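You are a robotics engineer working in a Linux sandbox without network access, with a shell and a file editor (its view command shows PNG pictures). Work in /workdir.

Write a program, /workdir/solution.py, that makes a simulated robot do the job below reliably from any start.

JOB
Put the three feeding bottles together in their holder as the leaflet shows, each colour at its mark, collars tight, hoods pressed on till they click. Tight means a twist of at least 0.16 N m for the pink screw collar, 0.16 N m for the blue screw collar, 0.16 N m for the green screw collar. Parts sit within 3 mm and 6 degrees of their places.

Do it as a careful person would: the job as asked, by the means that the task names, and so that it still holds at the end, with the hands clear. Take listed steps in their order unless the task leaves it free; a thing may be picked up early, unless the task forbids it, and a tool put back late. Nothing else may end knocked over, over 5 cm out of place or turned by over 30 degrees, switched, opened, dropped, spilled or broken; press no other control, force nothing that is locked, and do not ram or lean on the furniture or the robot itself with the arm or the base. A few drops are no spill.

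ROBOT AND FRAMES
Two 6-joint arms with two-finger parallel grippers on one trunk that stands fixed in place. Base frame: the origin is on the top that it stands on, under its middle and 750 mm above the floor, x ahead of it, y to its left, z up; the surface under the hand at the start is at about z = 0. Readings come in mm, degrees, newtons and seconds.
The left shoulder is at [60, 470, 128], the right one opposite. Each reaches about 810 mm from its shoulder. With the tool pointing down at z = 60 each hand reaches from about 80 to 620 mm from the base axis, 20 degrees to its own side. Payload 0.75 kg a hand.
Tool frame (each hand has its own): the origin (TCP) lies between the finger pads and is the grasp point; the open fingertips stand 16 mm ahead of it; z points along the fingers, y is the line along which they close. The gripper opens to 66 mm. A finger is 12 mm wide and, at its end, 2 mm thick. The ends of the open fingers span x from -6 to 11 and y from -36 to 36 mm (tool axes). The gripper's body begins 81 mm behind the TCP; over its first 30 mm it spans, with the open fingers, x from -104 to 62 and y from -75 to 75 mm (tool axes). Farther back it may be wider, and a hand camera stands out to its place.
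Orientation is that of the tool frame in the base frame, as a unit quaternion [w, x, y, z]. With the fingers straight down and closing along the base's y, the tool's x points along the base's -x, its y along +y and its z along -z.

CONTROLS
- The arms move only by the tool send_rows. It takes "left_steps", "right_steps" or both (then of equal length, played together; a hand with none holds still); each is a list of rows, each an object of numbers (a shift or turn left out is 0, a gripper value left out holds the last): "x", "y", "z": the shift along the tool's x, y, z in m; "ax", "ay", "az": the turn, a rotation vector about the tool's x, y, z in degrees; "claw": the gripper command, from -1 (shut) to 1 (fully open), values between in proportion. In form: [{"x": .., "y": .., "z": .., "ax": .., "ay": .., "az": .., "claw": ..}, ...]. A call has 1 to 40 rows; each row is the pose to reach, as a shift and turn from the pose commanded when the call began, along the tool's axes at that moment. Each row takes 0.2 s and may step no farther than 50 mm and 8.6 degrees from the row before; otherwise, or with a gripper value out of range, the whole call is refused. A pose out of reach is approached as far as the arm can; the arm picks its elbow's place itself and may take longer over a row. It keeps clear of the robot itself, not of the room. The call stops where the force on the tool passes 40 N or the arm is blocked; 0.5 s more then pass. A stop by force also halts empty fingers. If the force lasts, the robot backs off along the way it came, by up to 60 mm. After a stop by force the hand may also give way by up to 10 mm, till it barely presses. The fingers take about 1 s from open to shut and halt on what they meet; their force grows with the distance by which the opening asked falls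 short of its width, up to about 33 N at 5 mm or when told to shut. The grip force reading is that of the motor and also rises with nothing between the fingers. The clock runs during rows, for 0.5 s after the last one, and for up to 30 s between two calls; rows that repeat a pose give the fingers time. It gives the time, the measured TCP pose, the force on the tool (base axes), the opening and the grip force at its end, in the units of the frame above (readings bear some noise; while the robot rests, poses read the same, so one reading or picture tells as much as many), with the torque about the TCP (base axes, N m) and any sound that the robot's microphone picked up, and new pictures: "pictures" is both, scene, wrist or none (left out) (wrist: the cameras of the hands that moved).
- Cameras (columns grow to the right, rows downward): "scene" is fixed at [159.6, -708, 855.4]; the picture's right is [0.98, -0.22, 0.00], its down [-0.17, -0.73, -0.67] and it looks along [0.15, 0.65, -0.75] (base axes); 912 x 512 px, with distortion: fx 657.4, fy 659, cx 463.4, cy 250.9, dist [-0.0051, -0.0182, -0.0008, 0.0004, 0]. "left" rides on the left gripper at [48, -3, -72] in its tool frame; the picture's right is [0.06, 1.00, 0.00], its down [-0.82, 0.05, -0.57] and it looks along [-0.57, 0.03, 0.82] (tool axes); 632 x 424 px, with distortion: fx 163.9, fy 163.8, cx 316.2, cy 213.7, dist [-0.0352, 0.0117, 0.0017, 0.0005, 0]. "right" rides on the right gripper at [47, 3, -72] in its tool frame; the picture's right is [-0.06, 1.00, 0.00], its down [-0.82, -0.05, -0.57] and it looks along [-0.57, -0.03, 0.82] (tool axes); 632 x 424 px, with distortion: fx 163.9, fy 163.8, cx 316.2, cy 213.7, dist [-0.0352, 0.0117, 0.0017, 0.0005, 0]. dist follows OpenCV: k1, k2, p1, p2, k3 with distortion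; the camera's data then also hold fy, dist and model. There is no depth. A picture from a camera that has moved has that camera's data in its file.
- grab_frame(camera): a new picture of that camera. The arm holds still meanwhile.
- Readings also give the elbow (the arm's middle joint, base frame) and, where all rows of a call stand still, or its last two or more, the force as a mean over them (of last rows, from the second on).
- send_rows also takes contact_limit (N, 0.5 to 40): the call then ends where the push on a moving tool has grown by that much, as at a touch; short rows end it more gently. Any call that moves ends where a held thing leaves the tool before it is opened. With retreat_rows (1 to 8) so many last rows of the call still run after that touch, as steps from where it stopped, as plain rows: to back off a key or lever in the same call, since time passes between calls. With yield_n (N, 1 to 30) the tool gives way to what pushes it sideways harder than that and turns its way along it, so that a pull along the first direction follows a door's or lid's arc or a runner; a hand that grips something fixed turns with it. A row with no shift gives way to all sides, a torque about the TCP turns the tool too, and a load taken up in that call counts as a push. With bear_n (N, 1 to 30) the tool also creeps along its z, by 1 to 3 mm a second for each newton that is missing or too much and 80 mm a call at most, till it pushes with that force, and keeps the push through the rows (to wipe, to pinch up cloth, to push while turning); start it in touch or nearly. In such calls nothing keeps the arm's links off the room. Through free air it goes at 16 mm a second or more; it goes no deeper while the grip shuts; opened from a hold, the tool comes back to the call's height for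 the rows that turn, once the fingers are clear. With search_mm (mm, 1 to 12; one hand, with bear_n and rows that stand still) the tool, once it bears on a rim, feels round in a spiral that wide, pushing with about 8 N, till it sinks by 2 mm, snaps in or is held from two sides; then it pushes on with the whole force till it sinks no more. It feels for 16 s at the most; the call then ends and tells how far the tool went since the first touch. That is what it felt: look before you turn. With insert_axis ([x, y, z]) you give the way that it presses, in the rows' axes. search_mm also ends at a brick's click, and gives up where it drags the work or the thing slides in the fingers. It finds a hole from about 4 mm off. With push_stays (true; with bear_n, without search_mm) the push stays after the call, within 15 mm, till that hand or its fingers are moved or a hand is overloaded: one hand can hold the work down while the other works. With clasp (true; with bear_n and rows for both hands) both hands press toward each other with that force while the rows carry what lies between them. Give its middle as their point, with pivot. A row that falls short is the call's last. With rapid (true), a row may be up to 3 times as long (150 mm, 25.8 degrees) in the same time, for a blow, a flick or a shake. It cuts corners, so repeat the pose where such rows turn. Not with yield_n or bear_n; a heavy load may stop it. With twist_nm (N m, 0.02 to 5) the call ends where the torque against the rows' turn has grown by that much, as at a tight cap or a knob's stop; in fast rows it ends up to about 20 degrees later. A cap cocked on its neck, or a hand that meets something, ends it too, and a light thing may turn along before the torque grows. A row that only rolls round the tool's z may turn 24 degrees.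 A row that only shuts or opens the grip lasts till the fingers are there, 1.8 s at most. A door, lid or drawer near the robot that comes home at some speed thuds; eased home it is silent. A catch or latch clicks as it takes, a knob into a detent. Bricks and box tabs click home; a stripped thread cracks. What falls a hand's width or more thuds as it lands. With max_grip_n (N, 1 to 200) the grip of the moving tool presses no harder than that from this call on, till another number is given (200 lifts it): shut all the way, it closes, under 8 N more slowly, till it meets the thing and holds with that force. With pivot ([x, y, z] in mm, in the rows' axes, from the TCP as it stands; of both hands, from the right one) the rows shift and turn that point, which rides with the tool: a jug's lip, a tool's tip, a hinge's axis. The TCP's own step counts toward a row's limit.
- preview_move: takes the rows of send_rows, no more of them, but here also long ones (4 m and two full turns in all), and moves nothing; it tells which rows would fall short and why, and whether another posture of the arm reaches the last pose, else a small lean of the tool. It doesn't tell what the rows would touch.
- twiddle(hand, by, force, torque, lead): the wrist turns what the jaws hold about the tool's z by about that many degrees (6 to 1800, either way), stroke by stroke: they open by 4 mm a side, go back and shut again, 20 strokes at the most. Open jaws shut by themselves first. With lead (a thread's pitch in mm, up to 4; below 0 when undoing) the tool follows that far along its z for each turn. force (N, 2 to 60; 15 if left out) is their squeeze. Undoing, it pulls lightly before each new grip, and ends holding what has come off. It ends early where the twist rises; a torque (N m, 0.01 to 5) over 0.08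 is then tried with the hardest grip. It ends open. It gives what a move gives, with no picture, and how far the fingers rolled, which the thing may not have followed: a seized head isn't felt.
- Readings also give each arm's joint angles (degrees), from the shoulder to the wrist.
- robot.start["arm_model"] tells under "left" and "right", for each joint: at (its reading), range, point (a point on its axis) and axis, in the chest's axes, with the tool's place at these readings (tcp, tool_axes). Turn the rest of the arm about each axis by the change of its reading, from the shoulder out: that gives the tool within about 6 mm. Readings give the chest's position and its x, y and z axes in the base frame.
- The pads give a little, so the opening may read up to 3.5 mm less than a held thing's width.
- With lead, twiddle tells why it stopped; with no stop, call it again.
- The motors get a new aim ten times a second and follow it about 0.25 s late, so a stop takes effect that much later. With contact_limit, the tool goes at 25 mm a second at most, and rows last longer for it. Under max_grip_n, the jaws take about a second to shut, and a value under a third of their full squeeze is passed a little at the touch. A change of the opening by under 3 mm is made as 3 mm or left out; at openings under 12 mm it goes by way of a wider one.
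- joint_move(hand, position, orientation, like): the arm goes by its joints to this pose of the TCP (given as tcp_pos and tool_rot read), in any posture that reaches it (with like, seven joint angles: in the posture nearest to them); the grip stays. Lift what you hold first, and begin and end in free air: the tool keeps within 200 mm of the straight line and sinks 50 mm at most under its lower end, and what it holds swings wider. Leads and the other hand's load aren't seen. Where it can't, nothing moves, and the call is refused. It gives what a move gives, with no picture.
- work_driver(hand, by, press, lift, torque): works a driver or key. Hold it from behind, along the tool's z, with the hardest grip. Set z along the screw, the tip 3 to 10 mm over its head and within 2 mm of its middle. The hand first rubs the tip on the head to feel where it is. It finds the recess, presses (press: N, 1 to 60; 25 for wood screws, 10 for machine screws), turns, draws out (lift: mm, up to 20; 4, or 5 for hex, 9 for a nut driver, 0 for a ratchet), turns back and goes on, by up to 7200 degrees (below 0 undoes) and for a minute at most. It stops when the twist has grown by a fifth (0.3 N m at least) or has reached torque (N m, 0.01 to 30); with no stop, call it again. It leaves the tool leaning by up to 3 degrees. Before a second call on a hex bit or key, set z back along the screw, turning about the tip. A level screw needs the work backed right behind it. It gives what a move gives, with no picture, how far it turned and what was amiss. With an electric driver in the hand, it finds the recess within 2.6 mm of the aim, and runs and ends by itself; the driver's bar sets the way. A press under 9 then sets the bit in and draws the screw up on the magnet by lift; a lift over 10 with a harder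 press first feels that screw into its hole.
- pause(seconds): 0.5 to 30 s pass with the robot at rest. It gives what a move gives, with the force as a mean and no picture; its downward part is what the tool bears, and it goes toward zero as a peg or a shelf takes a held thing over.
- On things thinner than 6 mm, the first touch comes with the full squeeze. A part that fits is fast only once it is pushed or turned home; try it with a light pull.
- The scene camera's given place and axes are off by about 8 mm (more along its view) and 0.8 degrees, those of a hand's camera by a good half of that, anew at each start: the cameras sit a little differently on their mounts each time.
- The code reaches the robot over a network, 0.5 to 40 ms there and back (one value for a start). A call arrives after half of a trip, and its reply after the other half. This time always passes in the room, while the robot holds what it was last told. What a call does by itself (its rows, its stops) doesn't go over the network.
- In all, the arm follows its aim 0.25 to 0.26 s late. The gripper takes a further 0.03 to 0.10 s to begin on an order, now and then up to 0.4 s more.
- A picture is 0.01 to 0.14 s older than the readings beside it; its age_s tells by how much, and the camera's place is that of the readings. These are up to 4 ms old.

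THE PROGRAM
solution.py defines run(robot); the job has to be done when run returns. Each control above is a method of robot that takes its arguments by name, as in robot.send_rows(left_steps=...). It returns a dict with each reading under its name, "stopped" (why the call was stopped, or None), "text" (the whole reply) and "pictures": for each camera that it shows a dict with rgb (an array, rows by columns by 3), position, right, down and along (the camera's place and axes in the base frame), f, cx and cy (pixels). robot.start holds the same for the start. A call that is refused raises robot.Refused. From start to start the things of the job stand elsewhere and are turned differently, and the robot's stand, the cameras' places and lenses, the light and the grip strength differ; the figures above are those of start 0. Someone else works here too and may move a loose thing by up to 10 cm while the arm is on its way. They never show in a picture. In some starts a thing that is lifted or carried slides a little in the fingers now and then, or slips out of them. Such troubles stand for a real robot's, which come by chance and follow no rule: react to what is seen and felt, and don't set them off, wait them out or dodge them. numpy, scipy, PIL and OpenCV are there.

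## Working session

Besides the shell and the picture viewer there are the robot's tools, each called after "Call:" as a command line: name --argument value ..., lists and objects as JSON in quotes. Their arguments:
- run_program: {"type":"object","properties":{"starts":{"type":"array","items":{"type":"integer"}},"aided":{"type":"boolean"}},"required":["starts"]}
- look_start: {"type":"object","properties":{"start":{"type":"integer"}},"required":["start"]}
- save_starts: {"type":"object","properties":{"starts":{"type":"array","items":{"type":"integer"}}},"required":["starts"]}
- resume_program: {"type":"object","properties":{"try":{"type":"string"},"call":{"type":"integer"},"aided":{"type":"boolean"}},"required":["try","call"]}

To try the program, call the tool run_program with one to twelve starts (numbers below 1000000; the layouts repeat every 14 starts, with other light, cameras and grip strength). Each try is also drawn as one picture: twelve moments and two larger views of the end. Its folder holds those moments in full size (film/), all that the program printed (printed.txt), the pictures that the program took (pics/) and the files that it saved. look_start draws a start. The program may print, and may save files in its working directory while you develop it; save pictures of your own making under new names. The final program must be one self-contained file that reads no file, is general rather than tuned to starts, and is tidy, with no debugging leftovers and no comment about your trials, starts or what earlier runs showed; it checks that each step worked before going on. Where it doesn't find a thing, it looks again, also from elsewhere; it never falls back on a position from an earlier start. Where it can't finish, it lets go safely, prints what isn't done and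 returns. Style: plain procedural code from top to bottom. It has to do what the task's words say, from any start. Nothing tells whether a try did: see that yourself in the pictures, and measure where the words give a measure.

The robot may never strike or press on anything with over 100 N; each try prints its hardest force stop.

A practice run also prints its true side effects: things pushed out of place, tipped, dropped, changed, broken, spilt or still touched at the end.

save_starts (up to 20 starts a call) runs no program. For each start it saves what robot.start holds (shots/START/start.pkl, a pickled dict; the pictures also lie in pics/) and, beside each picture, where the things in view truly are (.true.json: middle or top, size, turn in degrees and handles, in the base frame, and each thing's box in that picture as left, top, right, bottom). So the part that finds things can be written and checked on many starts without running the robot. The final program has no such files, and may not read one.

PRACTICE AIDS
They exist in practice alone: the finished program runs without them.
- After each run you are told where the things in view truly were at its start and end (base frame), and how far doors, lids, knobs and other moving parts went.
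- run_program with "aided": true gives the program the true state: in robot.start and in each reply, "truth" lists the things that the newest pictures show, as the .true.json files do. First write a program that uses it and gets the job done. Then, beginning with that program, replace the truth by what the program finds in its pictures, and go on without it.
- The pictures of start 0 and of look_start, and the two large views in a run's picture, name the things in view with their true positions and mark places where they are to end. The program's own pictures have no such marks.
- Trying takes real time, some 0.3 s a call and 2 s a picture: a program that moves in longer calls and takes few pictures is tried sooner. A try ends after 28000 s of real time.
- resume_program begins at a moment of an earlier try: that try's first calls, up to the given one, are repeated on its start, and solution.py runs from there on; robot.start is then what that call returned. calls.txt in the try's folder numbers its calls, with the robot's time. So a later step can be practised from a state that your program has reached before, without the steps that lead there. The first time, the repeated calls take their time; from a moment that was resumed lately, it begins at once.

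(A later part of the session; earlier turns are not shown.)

View /workdir/view/a.png

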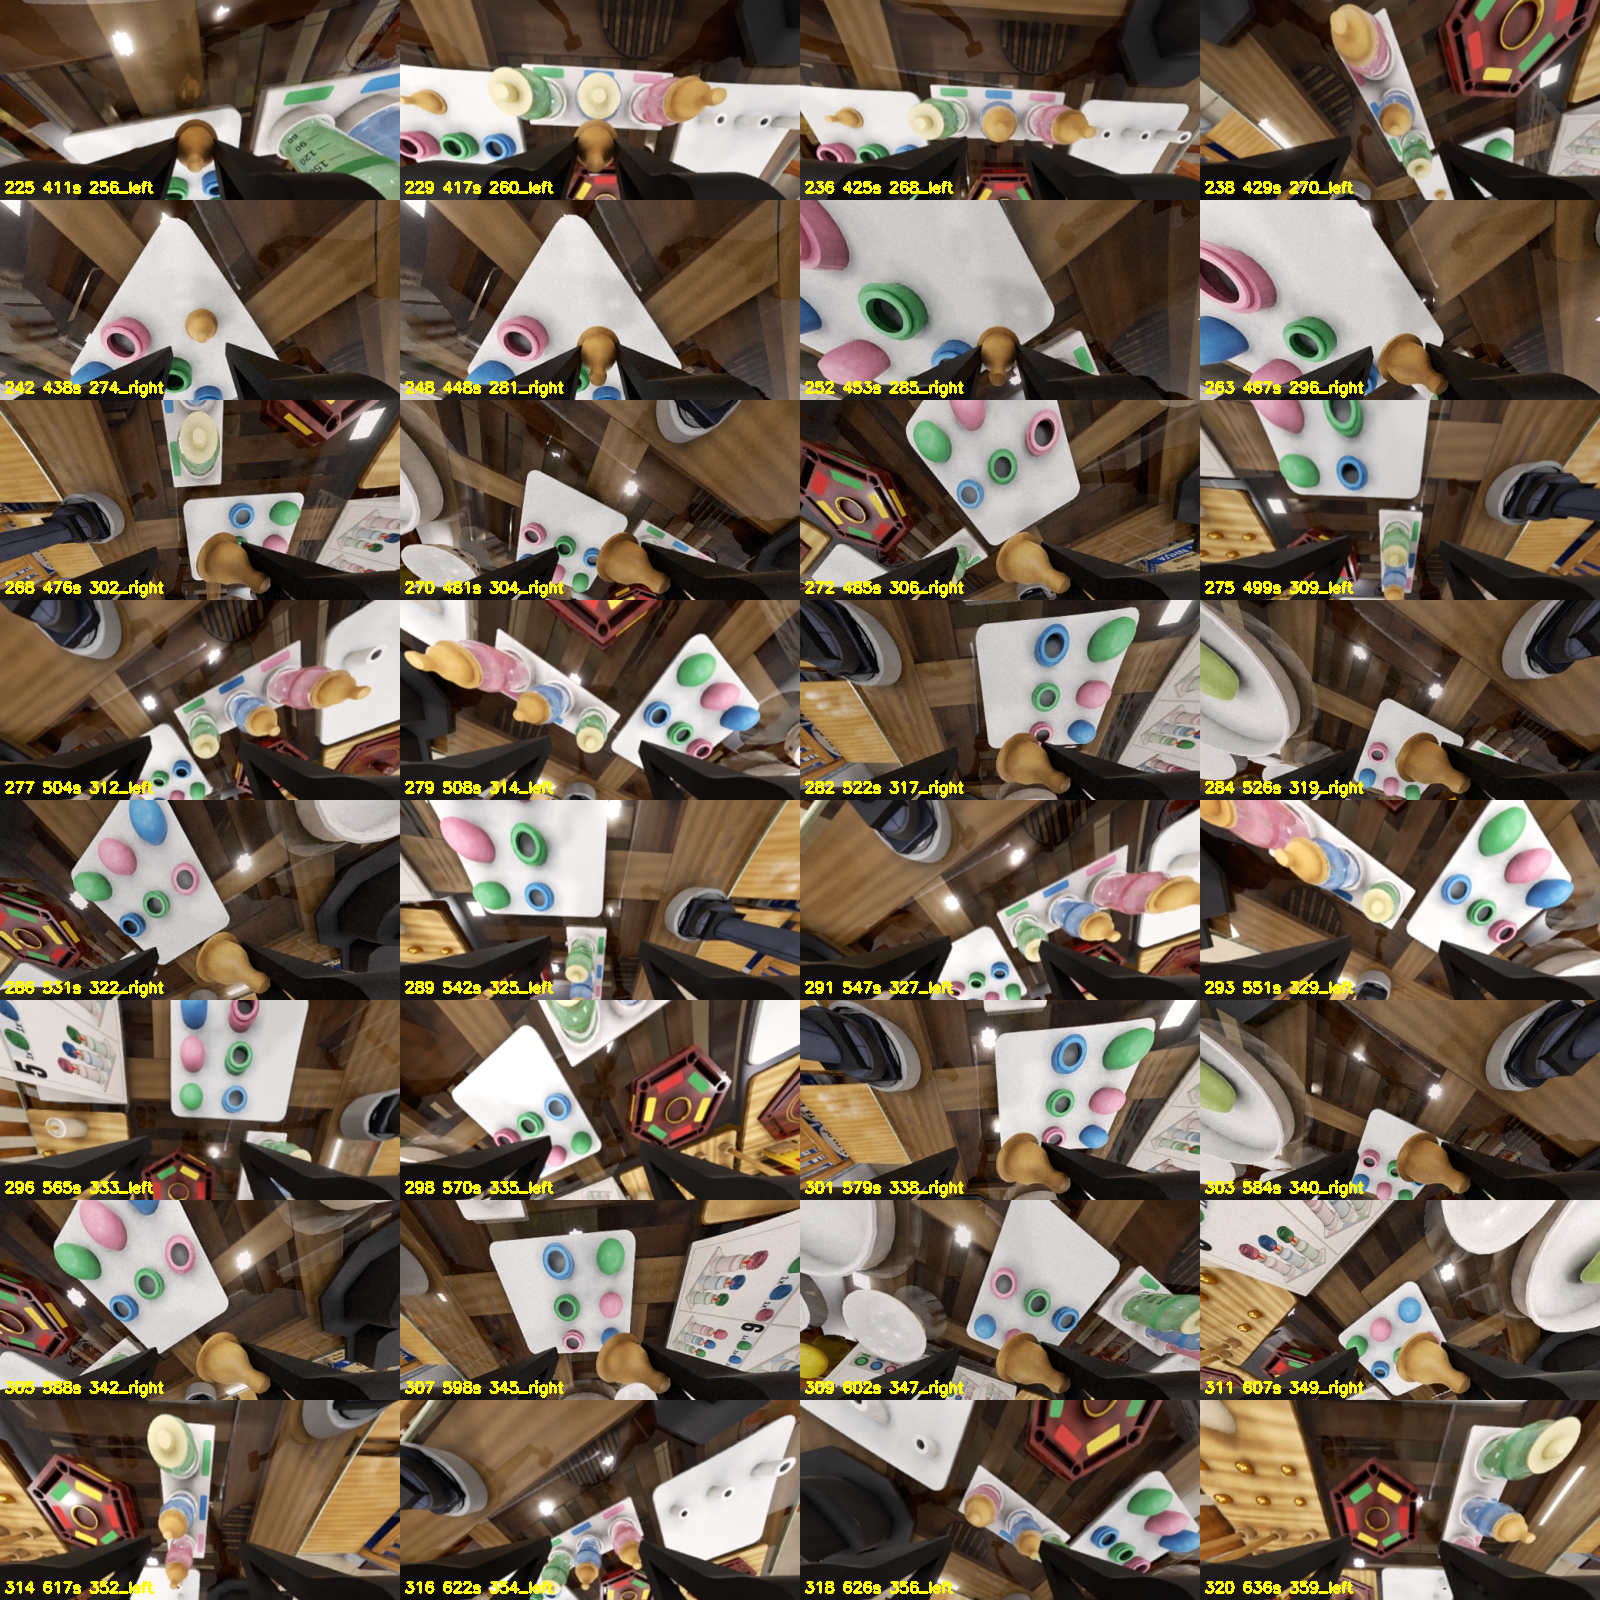

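```bash
cd /workdir && ls && cmp solution.py sol_038.py && wc -l src/*.py && cat src/f_handle.py
```

```text
__pycache__
build.sh
cache
calib1.py
calib2.py
data.py
dev.py
dev0.py
e1.py
ed.py
exp1.py
exp2.py
exp3.py
exp4.py
exp5.py
fin.py
fing.py
fitfing.py
fitprof.py
kin.py
kin0.py
lag.py
lg.py
o1.txt
o2.txt
off.py
pics
poses004.pkl
rec.py
rect.py
rs.py
runs
sag.py
sheet.py
shots
sol_028.py
sol_038.py
solution.py
src
src_018
src_020
src_024
src_026
src_027
src_029
src_035
src_038
st.py
start0
steps.txt
t1.py
t10.py
t11.py
t12.py
t13.py
t14.py
t15.py
t16.py
t17.py
t18.py
t19.py
t2.py
t20.py
t21.py
t22.py
t23.py
t24.py
t25.py
t26.py
t27.py
t28.py
t29.py
t3.py
t30.py
t31.py
t32.py
t33.py
t34.py
t35.py
t36.py
t37.py
t4.py
t5.py
t6.py
t7.py
t8.py
t9.py
tplan.py
tq.sh
tr.sh
truthtab.py
view
vis0.py
  283 src/a_motion.py
  391 src/b_vision.py
  266 src/c_find.py
  143 src/d_survey.py
  297 src/e_plan.py
  243 src/f_handle.py
  313 src/g_job.py
 1936 total


# ---------------------------------------------------------------- keeping track of things

# The outlines of these parts hardly show a tilt of so many degrees.
VAGUE_TILTS = {'collar': 4.0, 'hood': 10.0}


def carried(view):
    held = arms[view['hand']]['held']
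    return [moved_by(view['tool'], held)] if held else []


def as_resting(part):
    """A loose part as it must be standing if it is all but on end on the table, and how sure that is."""
    middle, height, upturned = middle_of(part), HEIGHTS[part['kind']], tilt_of(part) > 90
    level = MAT if middle[2] - height / 2 > MAT / 2 else 0.0
    if abs(tilt_of(part) - 180 * upturned) < max(5, VAGUE_TILTS.get(part['kind'], 0)) and abs(middle[2] - height / 2 - level) < 4:
        return dict(part, place=np.r_[middle[:2], level + height * upturned], rot=turn([0, 180 * upturned, 0])), doubt(4, 0.8, 0.7)
    return part, doubt(4, 2.5, 4)


def end_for_end(part):
    return dict(part, place=2 * middle_of(part) - part['place'], rot=part['rot'] @ turn([180, 0, 0]))


def is_there(found, view, others):
    """Whether a part is where it was fitted to a view. Less is asked of a part that is so brightly lit that its outline fades."""
    colours = sample(view['image'], project(view, part_points(found)))
    match = matching(colours, tint_of(found))
    glare = match @ ramp(colours.max(1), 0.9, 0.98) / (match.sum() + 2)
    return found['support'] > 0.4 - glare / 8 and likeness(found, [view], others) > 0.5 - glare / 16 and unsupported(found, others) < 14


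def check_loose(view, focus=None):
    """Check the loose parts near the hand against a picture. Those that aren't there any more are struck off."""
    note_holes(view)
    gone = False
    for part in list(scene['loose']):
        if part is focus or length(middle_of(part) - view['camera'][0]) < 240:
            others = without(all_things(), part) + carried(view)
            expected, prior = as_resting(part)
            found = fit(expected, [view], prior, 8, others)
            if part is focus and part['kind'] == 'bottle':
                turned = fit(end_for_end(expected), [view], prior, 8, others)
                found = turned if likeness(turned, [view], others) > likeness(found, [view], others) + 0.07 else found
            there = is_there(found, view, others)
            if there and (part is focus or length(difference(part, found)[:3]) > 4):
                part.update(found)
            elif not there and (part is focus or found['seen'] > 0.7):
                scene.update(loose=without(scene['loose'], part), missed_at=part['place'])
                gone = True
    if gone:
        take_stock([view], SURE + 0.08)
    if focus and not any(part is focus for part in scene['loose']):
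        raise Trouble('the %s is not where it was' % name_of(focus))


def check_holder(view):
    """Measure the holder anew, if enough of it is in view; what stands in it goes along."""
    old, others = scene['holder'], fitted_parts() + scene['loose'] + carried(view)
    holder = fit(old, [view], doubt(4, 1, 0.3, 2), 8, others)
    if holder['seen'] < 0.12:
        return
    if holder['support'] < 0.45:
        holder = find_holder(view, carried(view))
    if not holder:
        raise Trouble('the holder is not where it was')
    scene['holder'] = dict(holder, place=holder['place'] * [1, 1, 0], rot=swing(holder['rot'][:, 2], UP) @ holder['rot'])
    for colour, stack in scene['stacks'].items():
        for part in stack:
            part['place'] = pocket_of(colour) + part['place'][2] * UP


def check_held(view):
    """Measure how the held part, which the fingers may have squashed, lies in the hand. Tells whether it was made out."""
    arm = arms[view['hand']]
    squash = np.array([1, min(1, (view['opening'] + 1.2) / arm['held']['width']), 1])
    expected = dict(moved_by(view['tool'], arm['held']), squash=squash)
    for reach in (8, 16):
        found = fit(expected, [view], doubt([4, 1], 4, [2, 8], 2, view['tool'][1]), reach)
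        if found['support'] > 0.55:
            break
    if found['support'] < 0.4:
        arm['held']['tries'] = 0
        return False
    if length(difference(expected, found)[3:]) < VAGUE_TILTS.get(found['kind'], 0):
        found = fit(expected, [view], doubt([4, 1], 4, 0.3, 2, view['tool'][1]), reach)
    arm['held'] = dict(moved_by(invert(view['tool']), found), squash=1.0)
    return True


def note_loss(hand):
    """Strike off a part that has left the hand. If that was over its place, it may have fallen into it, which is to be checked."""
    held = arms[hand]['held']
    arms[hand]['held'], scene['missed_at'] = None, tool_pose(hand)[0]
    for colour, stack in scene['stacks'].items():
        if len(stack) == KINDS.index(held['kind']) and held['colour'] in (None, colour):
            if length((scene['missed_at'] - pocket_of(colour))[:2]) < 41:
                stack.append(seated(held['kind'], colour))


def make_way_for(hand):
    other = HANDS[1 - HANDS.index(hand)]
    if length(tool_pose(other)[0] - parking(other)[0]) > 30:
        travel(other, *parking(other))


def search(put_off):
    """Look round the place where a part was last missed, then all over the table, till only the sorts that are put off still lack."""
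    x, y = np.clip(scene['missed_at'][:2], *scene['area'])
    spots = [(x, y), (x, y + 110), (x, y - 110)] + sorted(itertools.product((190, 380), range(-300, 600, 170)), key=lambda s: abs(s[1] - y))
    for spot in spots:
        hand, views = 'left' if spot[1] > 0 else 'right', []
        make_way_for(hand)
        for heading in (90, -30, -150):
            poses = [looking_at(hand, np.r_[spot, 10], heading * side_of(hand), lean, 225) for lean in (0, 20, -20)]
            for pose in [pose for pose in poses if joints_for(hand, *raised(pose, 15)) is not None][:1]:
                travel(hand, *pose, FULL_OPENING)
                views.append(look(hand))
                check_loose(views[-1])
        take_stock(views, SURE - 0.07 * bool(scene['not_found']))
        if not set(missing_sorts()) - set(put_off):
            scene['not_found'] = missing_sorts()
            return
    scene.update(not_found=missing_sorts(), patience=scene['patience'] - PATIENCE // 2)
    raise Trouble('not to be found: ' + ', '.join(name_of({'kind': kind, 'colour': colour}) for kind, colour in missing_sorts()))


# ---------------------------------------------------------------- picking up and putting down

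def name_of(part):
    return ' '.join(filter(None, (part['colour'], part['kind'])))


def aligned(rot, held, target):
    """The tool pose, turned as little as may be from the given rotation, at which the held part lies on the target."""
    rot = swing(rot @ held['rot'][:, 2], target['rot'][:, 2]) @ rot
    return target['place'] - rot @ held['place'], rot


def close_in(hand, pose, way, distance, near=9.0):
    """Come gently to a pose along a direction, lining up at that distance and again when near."""
    for back in (distance, near):
        stage = pose[0] + way * back, pose[1]
        if back < distance and not ease_to(hand, *stage):
            return False
        settle(hand, *stage, within=1.5 if back == distance else 0.8)
    return ease_to(hand, *pose)


def take(grasp, part):
    """Pick a loose part up."""
    hand, held = grasp['hand'], grasp['held']
    make_way_for(hand)
    scene['mishaps'].append(grasp['pose'])
    travel(hand, *backed_off(grasp['pose']), grasp['opening'])
    check_loose(look(hand), part)
    pose = aligned(grasp['pose'][1], held, as_resting(part)[0] if tilt_of(part) < 3 else part)
    changed = length(pose[0] - grasp['pose'][0]) > 8 or length(turn_vector(pose[1] @ grasp['pose'][1].T)) > 25
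    if changed or hardship(hand, pose, grasp['opening'], obstacles(part), HOVER) > grasp['hardship'] + 5:
        raise Trouble('things have moved round the %s' % name_of(part))
    if not close_in(hand, pose, -pose[1][:, 2], HOVER - 10):
        raise Trouble('the way to the %s is blocked' % name_of(part))
    settle(hand, *pose, within=1.8, tries=2)
    if not any(0.65 * held['width'] < grip(hand, 0, held['squeeze']) < held['width'] + 3 for _ in range(2)):
        grip(hand, grasp['opening'])
        raise Trouble('the fingers have missed the %s' % name_of(part))
    scene.update(loose=without(scene['loose'], part), mishaps=scene['mishaps'][:-1])
    arms[hand]['held'] = dict(held, taken_at=pose)
    move(hand, *raised(pose, HOVER), 12)
    check_held(look(hand))


def hover_beside(hand, pose, spot):
    """Bring the held part over a pose. On the way, look at a spot below from so far aside that the camera sees it past the part."""
    sights = part_points(arms[hand]['held']) - arms[hand]['mount'][0]
    eye, past = pose[0] + pose[1] @ arms[hand]['mount'][0], pose[1] @ [(sights[:, 0] / sights[:, 2]).max() + 0.18, 0, 1]
    aside = spot - eye - past * (spot[2] - eye[2]) / min(past[2], -0.2)
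    aside[2] = 0
    aside *= min(1, 90 / length(aside))
    choices = sorted(itertools.product((1, 0.75, 0.5, 0.25), range(0, 121, 20)), key=lambda choice: choice[1] - 240 * choice[0])
    ways = ([(pose[0] + k * aside + lift * UP, pose[1]) for k in np.linspace(share, 0, 7)] for share, lift in choices)
    way = next((way for way in ways if room_along(hand, way) > 12), [within_reach(hand, pose)])
    travel(hand, *way[0])
    view = look(hand)
    move(hand, *way[-1])
    return view


def let_go(hand):
    """Open the fingers and draw them back. Gives the part as it was left."""
    pose, held = tool_pose(hand), arms[hand]['held']
    arms[hand]['held'] = None
    grip(hand, min(held['width'] + FINGER_ROOM, FULL_OPENING))
    move(hand, *backed_off(pose), 14)
    return moved_by(pose, held)


def tip_upright(hand):
    """Tip the held part over the edge on which it rests till it all but stands, letting it turn between the pads."""
    (place, rot), held = tool_pose(hand), arms[hand]['held']
    part, pad = moved_by((place, rot), held), (PAD - held['place']) @ held['rot']
    stages = [tipped(part, tilt) for tilt in np.linspace(tilt_of(part), 20, 10)]
    grip(hand, 0, 4)
    follow(hand, [(stage['place'] + stage['rot'] @ pad - rot @ PAD - 2 * UP, rot) for stage in stages])
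    arms[hand]['held'] = moved_by(invert(tool_pose(hand)), tipped(part))


def put_aside(hand):
    """Put the held part down on a free spot from where the left hand can take it."""
    make_way_for(hand)
    for _, tilt in layings(arms[hand]['held']):
        target = plan_resting_place(hand, tilt)
        if target:
            break
    else:
        raise Trouble('there is no free spot for the %s' % name_of(arms[hand]['held']))
    release = plan_release(hand, target, HOVER)
    scene['mishaps'].append(release['pose'])
    view = hover_beside(hand, raised(release['pose'], HOVER - 10), middle_of(target))
    check_held(view)
    check_loose(view)
    if gaps(part_points(target), obstacles()).min() < 5:
        raise Trouble('the spot for the %s is taken' % name_of(target))
    pose = aligned(release['pose'][1], arms[hand]['held'], target)
    if not close_in(hand, raised(pose, -1), UP, 35) and tool_pose(hand)[0][2] > pose[0][2] + 22:
        raise Trouble('the spot for the %s is blocked' % name_of(target))
    scene['mishaps'].pop()
    if tilt == ON_EDGE:
        tip_upright(hand)
    part = dict(let_go(hand), moves=target['moves'])
    scene['loose'].append(part)
    check_loose(look(hand), part)


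def put_back(hand):
    """Put the held part down where it was taken from."""
    pose = arms[hand]['held']['taken_at']
    make_way_for(hand)
    travel(hand, *raised(pose, HOVER))
    close_in(hand, pose, UP, HOVER - 10)
    let_go(hand)
```

```bash
cd /workdir && cat src/a_motion.py
```

```text
"""Put three feeding bottles together in their holder: bottles, vent tubes, teats, collars, hoods.

The hands' cameras first survey the table, which also calibrates the arms. The left hand then fits
part after part; the right hand lays within its reach what lies too far off. Each part is measured
before it is taken, in the hand, and in its place, and what has gone wrong is looked for and redone.
Lengths are in mm, angles in degrees and forces in N; a pose is a place and a rotation matrix.
"""
import functools
import itertools

import cv2
import numpy as np
from scipy.spatial.transform import Rotation

HANDS = ('left', 'right')
UP = np.array([0.0, 0.0, 1.0])
DOWN = np.diag([-1.0, 1.0, -1.0])
# The gripper's widest opening, and how far the fingertips stand ahead of the TCP (mm).
FULL_OPENING, FINGERTIP = 66.0, 16.0

# The arm at zero readings: the step to each joint (mm), then to the TCP.
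LINKS = np.array([[0, 0, 0], [0, 0, 0], [59.55, 0, 300], [0, 0, 200], [0, 0, 100], [0, 0, 104.7], [0, 0, 95.1]], float)
# The joint readings that plans keep within, a few degrees short of the joints' ends.
JOINT_LOW = np.array([-168, -98, 12, -120, 8, -168.0])
JOINT_HIGH = np.array([168, 65, 172, 120, 120, 168.0])
# A first guess at how far friction keeps each joint behind its aim (degrees).
FRICTION = np.array([0.15, 0.48, 0.4, 0.13, 0.21, 0.15])

# So many setbacks in a row end the job.
PATIENCE = 10

robot = None
reading = {}
arms = {}
scene = {}


# ---------------------------------------------------------------- geometry

def turn(vector):
    """Rotation matrix of a rotation vector given in degrees."""
    return cv2.Rodrigues(np.radians(np.asarray(vector, float)))[0]


def turn_vector(matrix):
    return Rotation.from_matrix(matrix).as_rotvec(degrees=True)


def unit(vector):
    return vector / np.maximum(np.linalg.norm(vector, axis=-1, keepdims=True), 1e-9)


def length(vector):
    return float(np.linalg.norm(vector))


def wrap(angle):
    return (angle + 180.0) % 360.0 - 180.0


def ramp(value, zero, one):
    return np.clip((value - zero) / (one - zero), 0.0, 1.0)


def swing(a, b):
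    """The shortest rotation that takes direction a to direction b."""
    axis = np.cross(a, b)
    if length(axis) < 1e-9:
        return np.eye(3) if a @ b > 0 else turn(180 * unit(np.cross(a, [0.3, 0.9, 0.1])))
    return turn(unit(axis) * np.degrees(np.arctan2(length(axis), a @ b)))


def angle_between(a, b):
    return float(np.degrees(np.arctan2(length(np.cross(a, b)), a @ b)))


def downward(yaw):
    """Tool straight down, its camera looking along the given heading."""
    return turn([0, 0, yaw]) @ DOWN


def yaw_of(rot):
    return float(np.degrees(np.arctan2(-rot[0, 1], rot[1, 1])))


# ---------------------------------------------------------------- kinematics

def chain(hand, q):
    """TCP position and rotation, and each joint's point and axis."""
    arm = arms[hand]
    place, rot, points, axes = arm['shoulder'], np.eye(3), [], []
    for k, axis in enumerate(arm['axes']):
        place = place + rot @ LINKS[k]
        points.append(place)
        axes.append(rot @ axis)
        rot = rot @ turn(axis * q[k])
    return place + rot @ LINKS[6], rot, np.array(points), np.array(axes)


def solve_joints(hand, place, rot):
    """Joint angles (elbow up, wrist bent down) for a TCP pose; None if out of reach."""
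    arm = arms[hand]
    side = arm['axes'][0][2]
    wrist = place - rot[:, 2] * (LINKS[5, 2] + LINKS[6, 2]) - arm['shoulder']
    upper, fore = length(LINKS[2]), LINKS[3, 2] + LINKS[4, 2]
    bend = (wrist @ wrist - upper ** 2 - fore ** 2) / (2 * upper * fore)
    if abs(bend) > 0.9995:
        return None
    bend = np.arccos(bend)
    kink = np.arctan2(LINKS[2, 0], LINKS[2, 2])
    lean = np.arctan2(np.hypot(wrist[0], wrist[1]), wrist[2]) - np.arctan2(fore * np.sin(bend), upper + fore * np.cos(bend))
    pan, shoulder, elbow = np.degrees([np.arctan2(wrist[1], wrist[0]), lean - kink, bend + kink])
    local = (turn([0, 0, pan]) @ turn([0, shoulder + elbow, 0])).T @ rot
    twist, pitch, roll = np.degrees([np.arctan2(local[1, 2], local[0, 2]), np.arccos(np.clip(local[2, 2], -1, 1)),
                                     np.arctan2(local[2, 1], -local[2, 0])])
    return np.array([side * pan, shoulder, elbow, side * twist, pitch, side * roll])


def joints_for(hand, place, rot, slack=0.0):
    """The readings at which the calibrated TCP has this pose; None if it can't."""
    q = solve_joints(hand, np.asarray(place, float), rot)
    if q is None:
        return None
    q = q - arms[hand]['offsets']
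    return q if np.all((q > JOINT_LOW - slack) & (q < JOINT_HIGH + slack)) else None


def read_pose(hand, state):
    w, x, y, z = state[hand + '_tool_rot']
    return np.array(state[hand + '_tcp_pos'], float), Rotation.from_quat([x, y, z, w]).as_matrix()


def read_joints(hand, state):
    """Joint readings, refined by the TCP reading, which has finer steps."""
    q = np.delete(np.array(state[hand + '_joint angles'], float), 2)
    fine = solve_joints(hand, *read_pose(hand, state))
    return fine if fine is not None and np.abs(fine - q).max() < 0.3 else q


def tool_pose(hand):
    """Where the tool truly is, by the calibration."""
    return chain(hand, read_joints(hand, reading) + arms[hand]['offsets'])[:2]


# ---------------------------------------------------------------- motion

def lead(arm, q):
    """How far the joints' aim has to be ahead of them, against sag and friction."""
    stretch = ramp(q[1], -15.0, 35.0)
    sag = np.array([0, 0.15 + 0.75 * stretch, -0.6, 0, 1.2, 0])
    return arm['rubbing'] * arm['friction'] * [1, 1 + 0.4 * stretch, 1, 1, 1, 1] - sag


def note_lag(arm, turned, short, reversal):
    """Learn from how far the joints turned and fell short: their friction, and how hard each now leans on it."""
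    if np.abs(turned[:5]).max() < 4:
        arm['friction'] = np.clip(arm['friction'] + 0.035 * np.clip(short, -0.5, 0.5) * reversal, 0.5 * FRICTION, 2 * FRICTION)
    arm['rubbing'] = np.clip(arm['rubbing'] + short / arm['friction'] * ramp(np.abs(turned), 2.0, 0.0), -1, 1)


def row_between(start, end):
    shift = start[1].T @ (end[0] - start[0]) / 1000
    return dict(zip(('x', 'y', 'z', 'ax', 'ay', 'az'), map(float, np.r_[shift, turn_vector(start[1].T @ end[1])])))


def send(hand, rows, **options):
    """Send rows, counting the clicks that are heard and noting a part that gets lost. Tells why they were stopped, if so."""
    reading.update(robot.send_rows(**{hand + '_steps': rows}, **options))
    scene['clicks'] += any(line.startswith('heard') and ('snap' in line or 'click' in line) for line in reading['text'].splitlines())
    held, stopped = arms[hand]['held'], reading['stopped'] or ''
    if held and (reading[hand + '_grip_width'] < 0.6 * held['width'] or 'left the tool' in stopped):
        note_loss(hand)
        raise Trouble('the %s has slipped out of the %s hand' % (held['kind'], hand))
    return stopped


def path_to(start, end, step, spin=6.0):
    shift, rotation = end[0] - start[0], turn_vector(end[1] @ start[1].T)
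    count = int(max(1, np.ceil(length(shift) / step), np.ceil(length(rotation) / spin)))
    return [(start[0] + shift * k / count, turn(rotation * k / count) @ start[1]) for k in range(1, count + 1)]


def claw_for(opening):
    return float(np.clip(2 * opening / FULL_OPENING - 1, -1, 1))


def follow(hand, poses, opening=None, **options):
    """Run the tool through these poses, one row each. Tells whether a touch that was felt for ended it."""
    arm = arms[hand]
    targets = [joints_for(hand, *pose, slack=10) for pose in poses]
    if any(q is None for q in targets):
        raise Trouble('the %s hand cannot reach %s' % (hand, np.round(poses[-1][0])))
    while targets:
        start = last = read_joints(hand, reading)
        origin = aim = chain(hand, start + lead(arm, start))[:2]
        rubbed, rows = arm['rubbing'], []
        while targets and len(rows) < 32:
            q, earlier = targets.pop(0), aim
            arm['rubbing'] = np.clip(arm['rubbing'] + (q - last) / 0.08, -1, 1)
            last, aim = q, chain(hand, q + lead(arm, q))[:2]
            rows += [row_between(origin, pose) for pose in path_to(earlier, aim, 48.0, 8.3)]
        rows = rows + [dict(rows[-1])] * 2
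        if opening is not None:
            rows[0]['claw'] = claw_for(opening)
        stopped = send(hand, rows, **options)
        if not stopped:
            now = read_joints(hand, reading)
            note_lag(arm, now - start, last - now, (arm['rubbing'] - rubbed) * (not options))
        if stopped and not (options and 'as was asked' in stopped):
            raise Trouble('the %s hand was %s' % (hand, stopped))
        if stopped:
            return True
    return False


def move(hand, place, rot, step=35.0, **options):
    return follow(hand, path_to(tool_pose(hand), (np.asarray(place, float), rot), step), **options)


def swing_path(hand, start, end):
    """The straight way between two poses, turning the way round that the wrist allows."""
    first, last = (solve_joints(hand, *pose) for pose in (start, end))
    if first is None or joints_for(hand, *end) is None:
        raise Trouble('the %s hand cannot reach %s' % (hand, np.round(end[0])))
    count = int(max(1, np.ceil(length(end[0] - start[0]) / 40), np.ceil(np.abs(last - first).max() / 7.5)))
    poses = []
    for share in np.arange(1, count + 1) / count:
        between = chain(hand, first + share * (last - first))
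        straight = start[0] + share * (end[0] - start[0])
        poses.append(between[:2] if joints_for(hand, straight, between[1]) is None else (straight, between[1]))
    return poses


def swing_to(hand, place, rot, **options):
    follow(hand, swing_path(hand, tool_pose(hand), (place, rot)), **options)


def settle(hand, place, rot, within=0.8, tries=4):
    """Correct the tool's pose until it is within so many mm and degrees of the aim."""
    earlier = np.inf
    for _ in range(tries):
        now = tool_pose(hand)
        error = length((now[0] - place) * [1, 1, 0.6])
        if error < within and length(turn_vector(now[1] @ rot.T)) < within:
            return
        if error > max(4, 0.7 * earlier) and length(reading[hand + '_force']) > 16:
            raise Trouble('the %s hand is held up on its way' % hand)
        earlier = error
        move(hand, place, rot)


def ease_to(hand, place, rot):
    """Go slowly to a pose, or until a touch. Tells whether the way was free."""
    for _ in range(2):
        if not move(hand, place, rot, 5, contact_limit=9) or length(tool_pose(hand)[0] - place) < 4:
            return length(tool_pose(hand)[0] - place) < 12
    return False


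def grip(hand, opening, force=200):
    send(hand, [{'claw': claw_for(opening)}], max_grip_n=force)
    return reading[hand + '_grip_width']


class Trouble(Exception):
    pass


def set_up(the_robot):
    global robot
    robot = the_robot
    scene.update(holder=None, loose=[], stacks={colour: [] for colour in COLOURS}, holes=[], mats=None, area=None,
                 missed_at=np.array([280.0, 0.0, 0.0]), not_found=[], mishaps=[], patience=PATIENCE, clicks=0)
    reading.clear()
    reading.update(robot.start)
    for hand in HANDS:
        model = robot.start['arm_model'][hand]
        side = np.sign(model['axis'][0][2])
        axes = np.array([[0, 0, side], [0, 1, 0], [0, 1, 0], [0, 0, side], [0, 1, 0], [0, 0, side]], float)
        arms[hand] = {'shoulder': np.array(robot.start['chest position']) + model['point'][1], 'axes': axes,
                      'offsets': np.zeros(6), 'friction': FRICTION, 'rubbing': np.zeros(6), 'whites': [], 'held': None}
        mount = compose(invert(read_pose(hand, robot.start)), camera_reading(robot.start['pictures'][hand]))
        arms[hand].update(read_mount=mount, mount=mount, mount_error=np.zeros(6), fingers=None)
```

```bash
cd /workdir && cat src/g_job.py
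```

```text
# ---------------------------------------------------------------- assembling

# The kinds in the leaflet's order, with the height of each one's foot when it is set on and when it is home.
SEATS = {'bottle': (11.0, 11.0), 'tube': (63.0, 63.0), 'teat': (125.0, 125.0), 'collar': (115.5, 111.0), 'hood': (132.0, 130.0)}
KINDS = list(SEATS)
# How far above its seat a part may first touch and may be let go, and how much too high a seated part looks from close by (mm).
FIRST_TOUCHES = {'bottle': 21.0, 'tube': 9.0, 'teat': 10.0, 'collar': 11.5}
SHORTFALLS = {'bottle': 10.0, 'tube': 10.0, 'teat': 7.0, 'collar': 14.0, 'hood': 3.0}
LOOKS_HIGH = 2.5
# The twist (N m) that proves a collar tight, and the wrist's reading at the beginning of a stroke.
PROOF, WOUND_BACK = 0.19, 160.0


def top_of(colour):
    return max([POCKET_TOP] + [part['place'][2] + HEIGHTS[part['kind']] for part in scene['stacks'][colour]])


def seated(kind, colour, home=False):
    """A part as it sits on the bottle of that colour. Below 'sunk' it is hidden in what holds it."""
    sunk = {'bottle': POCKET_TOP + 4, 'tube': SEATS['bottle'][1] + HEIGHTS['bottle'] - 1}.get(kind, 0)
    return dict(upright(kind, pocket_of(colour) + SEATS[kind][home] * UP), colour=None if kind in ('tube', 'teat') else colour, sunk=sunk,
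                fast=home or kind not in ('collar', 'hood'), joined=home, checks=0)


def measure_seated(part, views, prior, reach=8):
    """Fit a part in the holder to the views. Of the parts under it, only the teat in a collar hides any of it."""
    others = [other for other in fitted_parts() + scene['loose']
              if length((other['place'] - part['place'])[:2]) > 15 or (other['kind'], part['kind']) == ('teat', 'collar')]
    return fit(part, views, prior, reach, others + carried(views[0]))


def pointing_down(hand, place, roll):
    """The pose straight down at a place with the wrist's last joint at this reading."""
    arm = arms[hand]
    return place, downward(arm['axes'][5, 2] * (solve_joints(hand, place, DOWN)[5] - arm['offsets'][5] - roll))


def leaning(part, lean, heading):
    """A seated part as it would stand if its bottle leaned in the pocket."""
    rot, pivot = turn(turn([0, 0, heading]) @ [0, lean, 0]), np.r_[part['place'][:2], POCKET_TOP / 2]
    return dict(part, place=pivot + rot @ (part['place'] - pivot), rot=rot)


def judge_seated(part, views):
    """The part as the views show it (None if they don't: what lies far too deep is the part under it), and whether it is in its place."""
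    found = measure_seated(part, views, doubt(4, 5, 6))
    if found['support'] < 0.55:
        guesses = [part] + [leaning(part, lean, heading) for lean in (7, 14) for heading in range(0, 360, 420 // lean)]
        found = max([found] + [measure_seated(guess, views, doubt(4, 5, 6), 16) for guess in guesses],
                    key=lambda each: each['support'] - tilt_of(each) / 150)
    if tilt_of(found) < VAGUE_TILTS.get(part['kind'], 0) and length(difference(part, found)[:2]) < 8:
        found = measure_seated(dict(part, place=part['place'] + middle_of(found) - middle_of(part)), views, doubt(4, 5, 0.5), 4)
    off = found['place'] - part['place'] + (found['rot'][:, 2] - UP) * HEIGHTS[part['kind']] * 0.8
    if found['support'] < 0.45 or off[2] < -10:
        return None, False
    return found, length(off[:2]) < 3.5 and abs(off[2] - LOOKS_HIGH) < 4.5 and tilt_of(found) < 6


def straighten(part, found):
    """Take a collar or hood as it was seen and ease it into its place, with the bottle that may hang on it."""
    lowest, _, squeeze = GRIPS[part['kind']]
    held = {'place': (lowest + FINGERTIP) * UP, 'rot': DOWN}
    lean = unit((found['rot'][:, 2] + (middle_of(found) - middle_of(part)) / 100) * [1, 1, 0])
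    ends = [aligned(downward(np.degrees(np.arctan2(lean[1], lean[0])) + side), held, part) for side in (-90, 90)]
    end = min(ends, key=lambda pose: abs(solve_joints('left', *pose)[5]))
    start = raised(aligned(end[1], held, found), -LOOKS_HIGH)
    travel('left', *backed_off(start), FULL_OPENING)
    if close_in('left', start, -start[1][:, 2], HOVER - 10):
        try:
            grip('left', 0, squeeze)
            move('left', *raised(start, 4), 3)
            for past, lift in ((3, 7), (3, 3)):
                move('left', end[0] - past * lean + lift * UP, end[1], 3)
            ease_to('left', *end)
        finally:
            grip('left', FULL_OPENING)
    move('left', *backed_off(tool_pose('left')), 14)


def inspect(colour):
    """Look from two sides at the topmost part on a bottle. If it is out of place, straighten it or count it as loose or lost."""
    stack = scene['stacks'][colour]
    part, roll = stack[-1], np.clip(read_joints('left', reading)[5], -WOUND_BACK, WOUND_BACK)
    over = np.r_[part['place'][:2], top_of(colour) + 45]
    make_way_for('left')
    if length(tool_pose('left')[0] - over) > 35:
        travel('left', *pointing_down('left', over, roll), FULL_OPENING)
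    views = [look('left')]
    travel('left', *pointing_down('left', over, roll - np.copysign(110, roll)), FULL_OPENING)
    views.append(look('left'))
    found, sits = judge_seated(part, views)
    if not sits:
        check_holder(views[-1])
        found, sits = judge_seated(part, views)
    if sits:
        part.update(checks=abs(part['checks']) + 1, seen_at=found['place'][2])
        if part['seen_at'] > part.get('loose_at', np.inf) - 2:
            part['fast'] = False
            raise Trouble('the %s has not gone down its thread' % name_of(part))
        return
    near = found and length(difference(part, found)[:3]) < 50 and tilt_of(found) < 25
    if near and (part['kind'] == 'collar' or part['joined']):
        straighten(part, found)
    elif not part['joined']:
        stack.pop()
        scene['missed_at'] = part['place']
        scene['loose'] += [dict(found, moves=2)] if found else []
    raise Trouble('the %s does not sit in its place' % name_of(part))


def hook_on(pose, target, rise):
    """Bring the held hood down aslant and aside, so that its low edge catches round the collar's ring; then right it."""
    side = unit(pose[1][:, 0] * [1, 1, 0])
    side *= -np.sign(side @ (target['place'] - arms['left']['shoulder']))
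    stages = [dict(target, place=target['place'] + side * aside + lift * UP, rot=turn(np.cross(UP, side) * lean))
              for aside, lean, lift in ((4, 12, 7), (-2, 12, 7), (-2, 0, -0.5), (0, 0, -1.5))]
    way = [aligned(pose[1], arms['left']['held'], stage) for stage in stages]
    if close_in('left', way[0], UP, rise - 7):
        for stage in way[1:]:
            move('left', *stage, 3)


def set_on(colour):
    """Set the part in the left hand on its place."""
    kind, stack = arms['left']['held']['kind'], scene['stacks'][colour]
    arms['left']['held']['tries'] -= 1
    rise = top_of(colour) - SEATS[kind][0] + 12
    release = plan_release('left', seated(kind, colour), rise)
    if not release:
        raise Trouble('there is no way to the place of the %s' % kind)
    make_way_for('left')
    view = hover_beside('left', raised(release['pose'], rise + 12), pocket_of(colour) + top_of(colour) * UP)
    if not check_held(view):
        raise Trouble('the %s does not lie in the hand as it should' % kind)
    check_holder(view)
    target = seated(kind, colour)
    if stack:
        under = measure_seated(stack[-1], [view], doubt(1.5, 0.7, 0.5), 4)
        if under['support'] > 0.45:
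            target['place'][:2] = middle_of(under)[:2]
        elif stack[-1]['checks'] == 1:
            stack[-1]['checks'] = -1
            raise Trouble('the %s on the %s bottle is not to be seen' % (stack[-1]['kind'], colour))
    pose, clicks = aligned(release['pose'][1], arms['left']['held'], target), scene['clicks']
    if kind == 'hood':
        hook_on(pose, target, rise)
    else:
        close_in('left', raised(pose, -1.5), UP, rise, FIRST_TOUCHES[kind] + 5)
    clicked = kind == 'hood' and scene['clicks'] > clicks
    if tool_pose('left')[0][2] > pose[0][2] + SHORTFALLS[kind] and not clicked:
        move('left', *raised(pose, rise), 12)
        raise Trouble('the %s does not go onto its place' % kind)
    stack.append(dict(seated(kind, colour), joined=clicked))
    let_go('left')


def roll_rows(degrees, step):
    count = int(np.ceil(abs(degrees) / step))
    return [{'az': degrees * (k + 1) / count} for k in range(count)]


def at_collar(colour, foot):
    """The pose for taking a collar whose foot is at that height, with the wrist wound back."""
    return pointing_down('left', pocket_of(colour) + (foot + GRIPS['collar'][0] + FINGERTIP) * UP, WOUND_BACK)


def ease_off():
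    """Take the left hand's push off the way it came."""
    send('left', [{}] * 6, bear_n=2)


def tighten(colour):
    """Screw a collar down till it has twice withstood the twist. The push keeps the bottle from turning in its pocket."""
    stack, (foot, home), proofs = scene['stacks'][colour], SEATS['collar'], 0
    travel('left', *backed_off(at_collar(colour, foot)), FULL_OPENING)
    check_holder(look('left'))
    if not close_in('left', at_collar(colour, foot), UP, HOVER - 10):
        raise Trouble('the way to the %s collar is blocked' % colour)
    for stroke, push in enumerate((10, 18, 18, 20, 23, 26)):
        if stroke:
            send('left', roll_rows(read_joints('left', reading)[5] - WOUND_BACK, 23))
        settle('left', *at_collar(colour, max(home, foot - 2.6 * stroke)), within=1.2)
        if abs(grip('left', 0) - GRIPS['collar'][1]) > 4:
            grip('left', FULL_OPENING)
            raise Trouble('the fingers have missed the %s collar' % colour)
        rows = [{}] * 4 + (roll_rows(315, 20) if stroke == 0 else roll_rows(315, 9) if stroke == 1 else roll_rows(120, 5))
        proofs += 'torque' in send('left', rows, bear_n=push, twist_nm=PROOF)
        ease_off()
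        grip('left', FULL_OPENING)
        if proofs == 2:
            stack[-1] = dict(seated('collar', colour, True), loose_at=stack[-1].get('loose_at', stack[-1]['seen_at']))
            break
    move('left', *backed_off(tool_pose('left')), 14)
    if proofs < 2:
        raise Trouble('the %s collar does not get tight' % colour)


def press_on(colour):
    """Press a hood down with the fingertips, harder and harder, till it clicks."""
    stack, rot = scene['stacks'][colour], pointing_down('left', pocket_of(colour) + 200 * UP, 0)[1]
    pose = stack[-1]['place'] + (HEIGHTS['hood'] + FINGERTIP + 2) * UP - rot @ [PAD[0], 0, 0], rot
    travel('left', *raised(pose, 22), 14)
    close_in('left', pose, UP, 20)
    clicks, shift = scene['clicks'], np.zeros(3)
    for push in (4, 9, 14, 19, 25, 31):
        now = tool_pose('left')
        back = np.clip((pose[0] - now[0]) * [1, 1, 0], -2, 2)
        send('left', [row_between(now, (now[0] + back, now[1]))] * 7, bear_n=push, push_stays=True)
        shift += back
        if scene['clicks'] > clicks:
            break
    send('left', [row_between(pose, (pose[0] - shift * k / 4, rot)) for k in (1, 2, 3, 4, 4, 4)], bear_n=2)
    send('left', [{'z': -0.01 * k} for k in (1, 2, 3, 4)])
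    if scene['clicks'] == clicks and not stack[-1]['joined']:
        stack[-1]['checks'] = -1
        raise Trouble('the %s hood has not clicked' % colour)
    stack[-1] = seated('hood', colour, True)


# ---------------------------------------------------------------- the job

def fetch(parts):
    """Take up the handiest of these parts for the left hand to fit, or else one that has to be laid ready for it."""
    grasps = [(plan_grasp('left', part, True), part) for part in parts if can_be_fitted(part)]
    grasps = [(grasp, part) for grasp, part in grasps if grasp and grasp['hardship'] < 2 + 5 * part['moves']]
    grasps = grasps or [(plan_grasp(hand, part, False), part) for part in parts for hand in HANDS]
    grasps = [(grasp, part) for grasp, part in grasps if grasp]
    if not grasps:
        scene.update(loose=without(scene['loose'], parts[0]), missed_at=parts[0]['place'])
        raise Trouble('the %s cannot be taken as it seems to lie' % name_of(parts[0]))
    take(*min(grasps, key=lambda pair: pair[0]['total']))


def is_done(stack, level):
    return len(stack) > level and stack[level]['fast'] and stack[level]['checks'] > 0


def work_left():
    """Each kind of part that some bottles still lack, with their colours, in the leaflet's order."""
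    lacks = [(kind, [colour for colour in COLOURS if not is_done(scene['stacks'][colour], level)]) for level, kind in enumerate(KINDS)]
    return [(kind, colours) for kind, colours in lacks if colours]


def take_next_step():
    kind, colours = work_left()[0]
    holding = [hand for hand in HANDS if arms[hand]['held']]
    unchecked = [colour for colour, stack in scene['stacks'].items() if stack and stack[-1]['checks'] <= 0]
    unfastened = [colour for colour in colours if len(scene['stacks'][colour]) > KINDS.index(kind)]
    wanted = [part for part in scene['loose'] if part['kind'] == kind and part['colour'] in colours + [None]]
    # A part that a search has failed to find may come into sight once others are out of the way.
    put_off = [sort for sort in scene['not_found'] if wanted or sort[0] != kind]
    if scene['mats'] is None:
        survey()
    elif holding and arms[holding[0]]['held']['tries'] > 0 and not unchecked:
        set_on(arms['left']['held']['colour'] or colours[0])
    elif holding:
        put_aside(holding[0])
    elif unchecked:
        inspect(unchecked[0])
    elif unfastened:
        (tighten if kind == 'collar' else press_on)(unfastened[0])
    elif set(missing_sorts()) - set(put_off):
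        search(put_off)
    else:
        fetch(wanted)


def lift_clear(hand):
    send(hand, [{}] * 2)
    pose = tool_pose(hand)
    if pose[0][2] < 200:
        move(hand, *within_reach(hand, raised(pose, 40)), 14)


def attempt(step, *arguments):
    """Take a step, and tell whether it went without trouble."""
    try:
        step(*arguments)
        return True
    except Exception as trouble:
        print(trouble)
        return False


def work():
    """Take step after step until the job is done, or too many setbacks have come without any headway."""
    most = 0
    while work_left() and scene['patience'] > 0:
        if not attempt(take_next_step):
            scene['patience'] -= 1
            for hand in HANDS:
                attempt(lift_clear, hand)
        done = sum(is_done(stack, level) for stack in scene['stacks'].values() for level in range(len(KINDS)))
        if done > most:
            most, scene['patience'] = done, PATIENCE


def run(the_robot):
    set_up(the_robot)
    work()
    if not work_left():
        # A last look at each bottle, as the work on its neighbours may have disturbed it.
        for stack in scene['stacks'].values():
            stack[-1]['checks'] = 0
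        work()
    for hand in HANDS:
        if arms[hand]['held']:
            attempt(put_back, hand)
        attempt(travel if scene['holder'] else swing_to, hand, *parking(hand))
    for kind, colours in work_left():
        print('Not done: fitting the %s for %s' % (kind, ', '.join(colours)))
```

```bash
cd /workdir && cat t37.py; ls runs | tail -30; cat runs/038_start508/printed.txt | head -40
```

```text
"""t37.py RUN t0 t1 [step]: contact sheet of an untraced run's hand pictures between two times"""
import sys,glob,cv2,numpy as np
d=glob.glob('runs/%s*'%sys.argv[1])[0];t0,t1=map(float,sys.argv[2:4]);step=int(sys.argv[4]) if len(sys.argv)>4 else 1
grabs=[(int(l.split()[0]),float(l.split()[1])) for l in open(d+'/calls.txt') if 'grab_frame' in l]
fs=sorted([f for f in glob.glob(d+'/pics/*.png') if not f.split('/')[-1].startswith('000')],key=lambda f:int(f.split('/')[-1].split('_')[0]))
print(len(grabs),len(fs));ims=[]
for (n,t),f in list(zip(grabs,fs)):
    if t0<=t<=t1:
        im=cv2.resize(cv2.imread(f)[:260,56:576],(400,200),interpolation=cv2.INTER_AREA);cv2.putText(im,'%d %ds %s'%(n,t,f.split('/')[-1][:-4]),(4,192),0,.5,(0,255,255),2);ims.append(im)
ims=ims[::step][:32]
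while len(ims)%4: ims.append(0*ims[0])
cv2.imwrite('view/a.png',np.vstack([np.hstack(ims[k:k+4]) for k in range(0,len(ims),4)]))
034_start402
035_start410
035_start411
035_start412
035_start413
035_start414
035_start415
035_start416
035_start417
035_start418
035_start419
037_start413
037_start415
037_start416
037_start419
038_start500
038_start501
038_start502
038_start503
038_start504
038_start505
038_start506
038_start507
038_start508
038_start509
038_start510
038_start511
039_start501
039_start508
039_start511
the teat is not where it was
not to be found: teat
the teat is not where it was
things have moved round the teat
the way to the green hood is blocked
```

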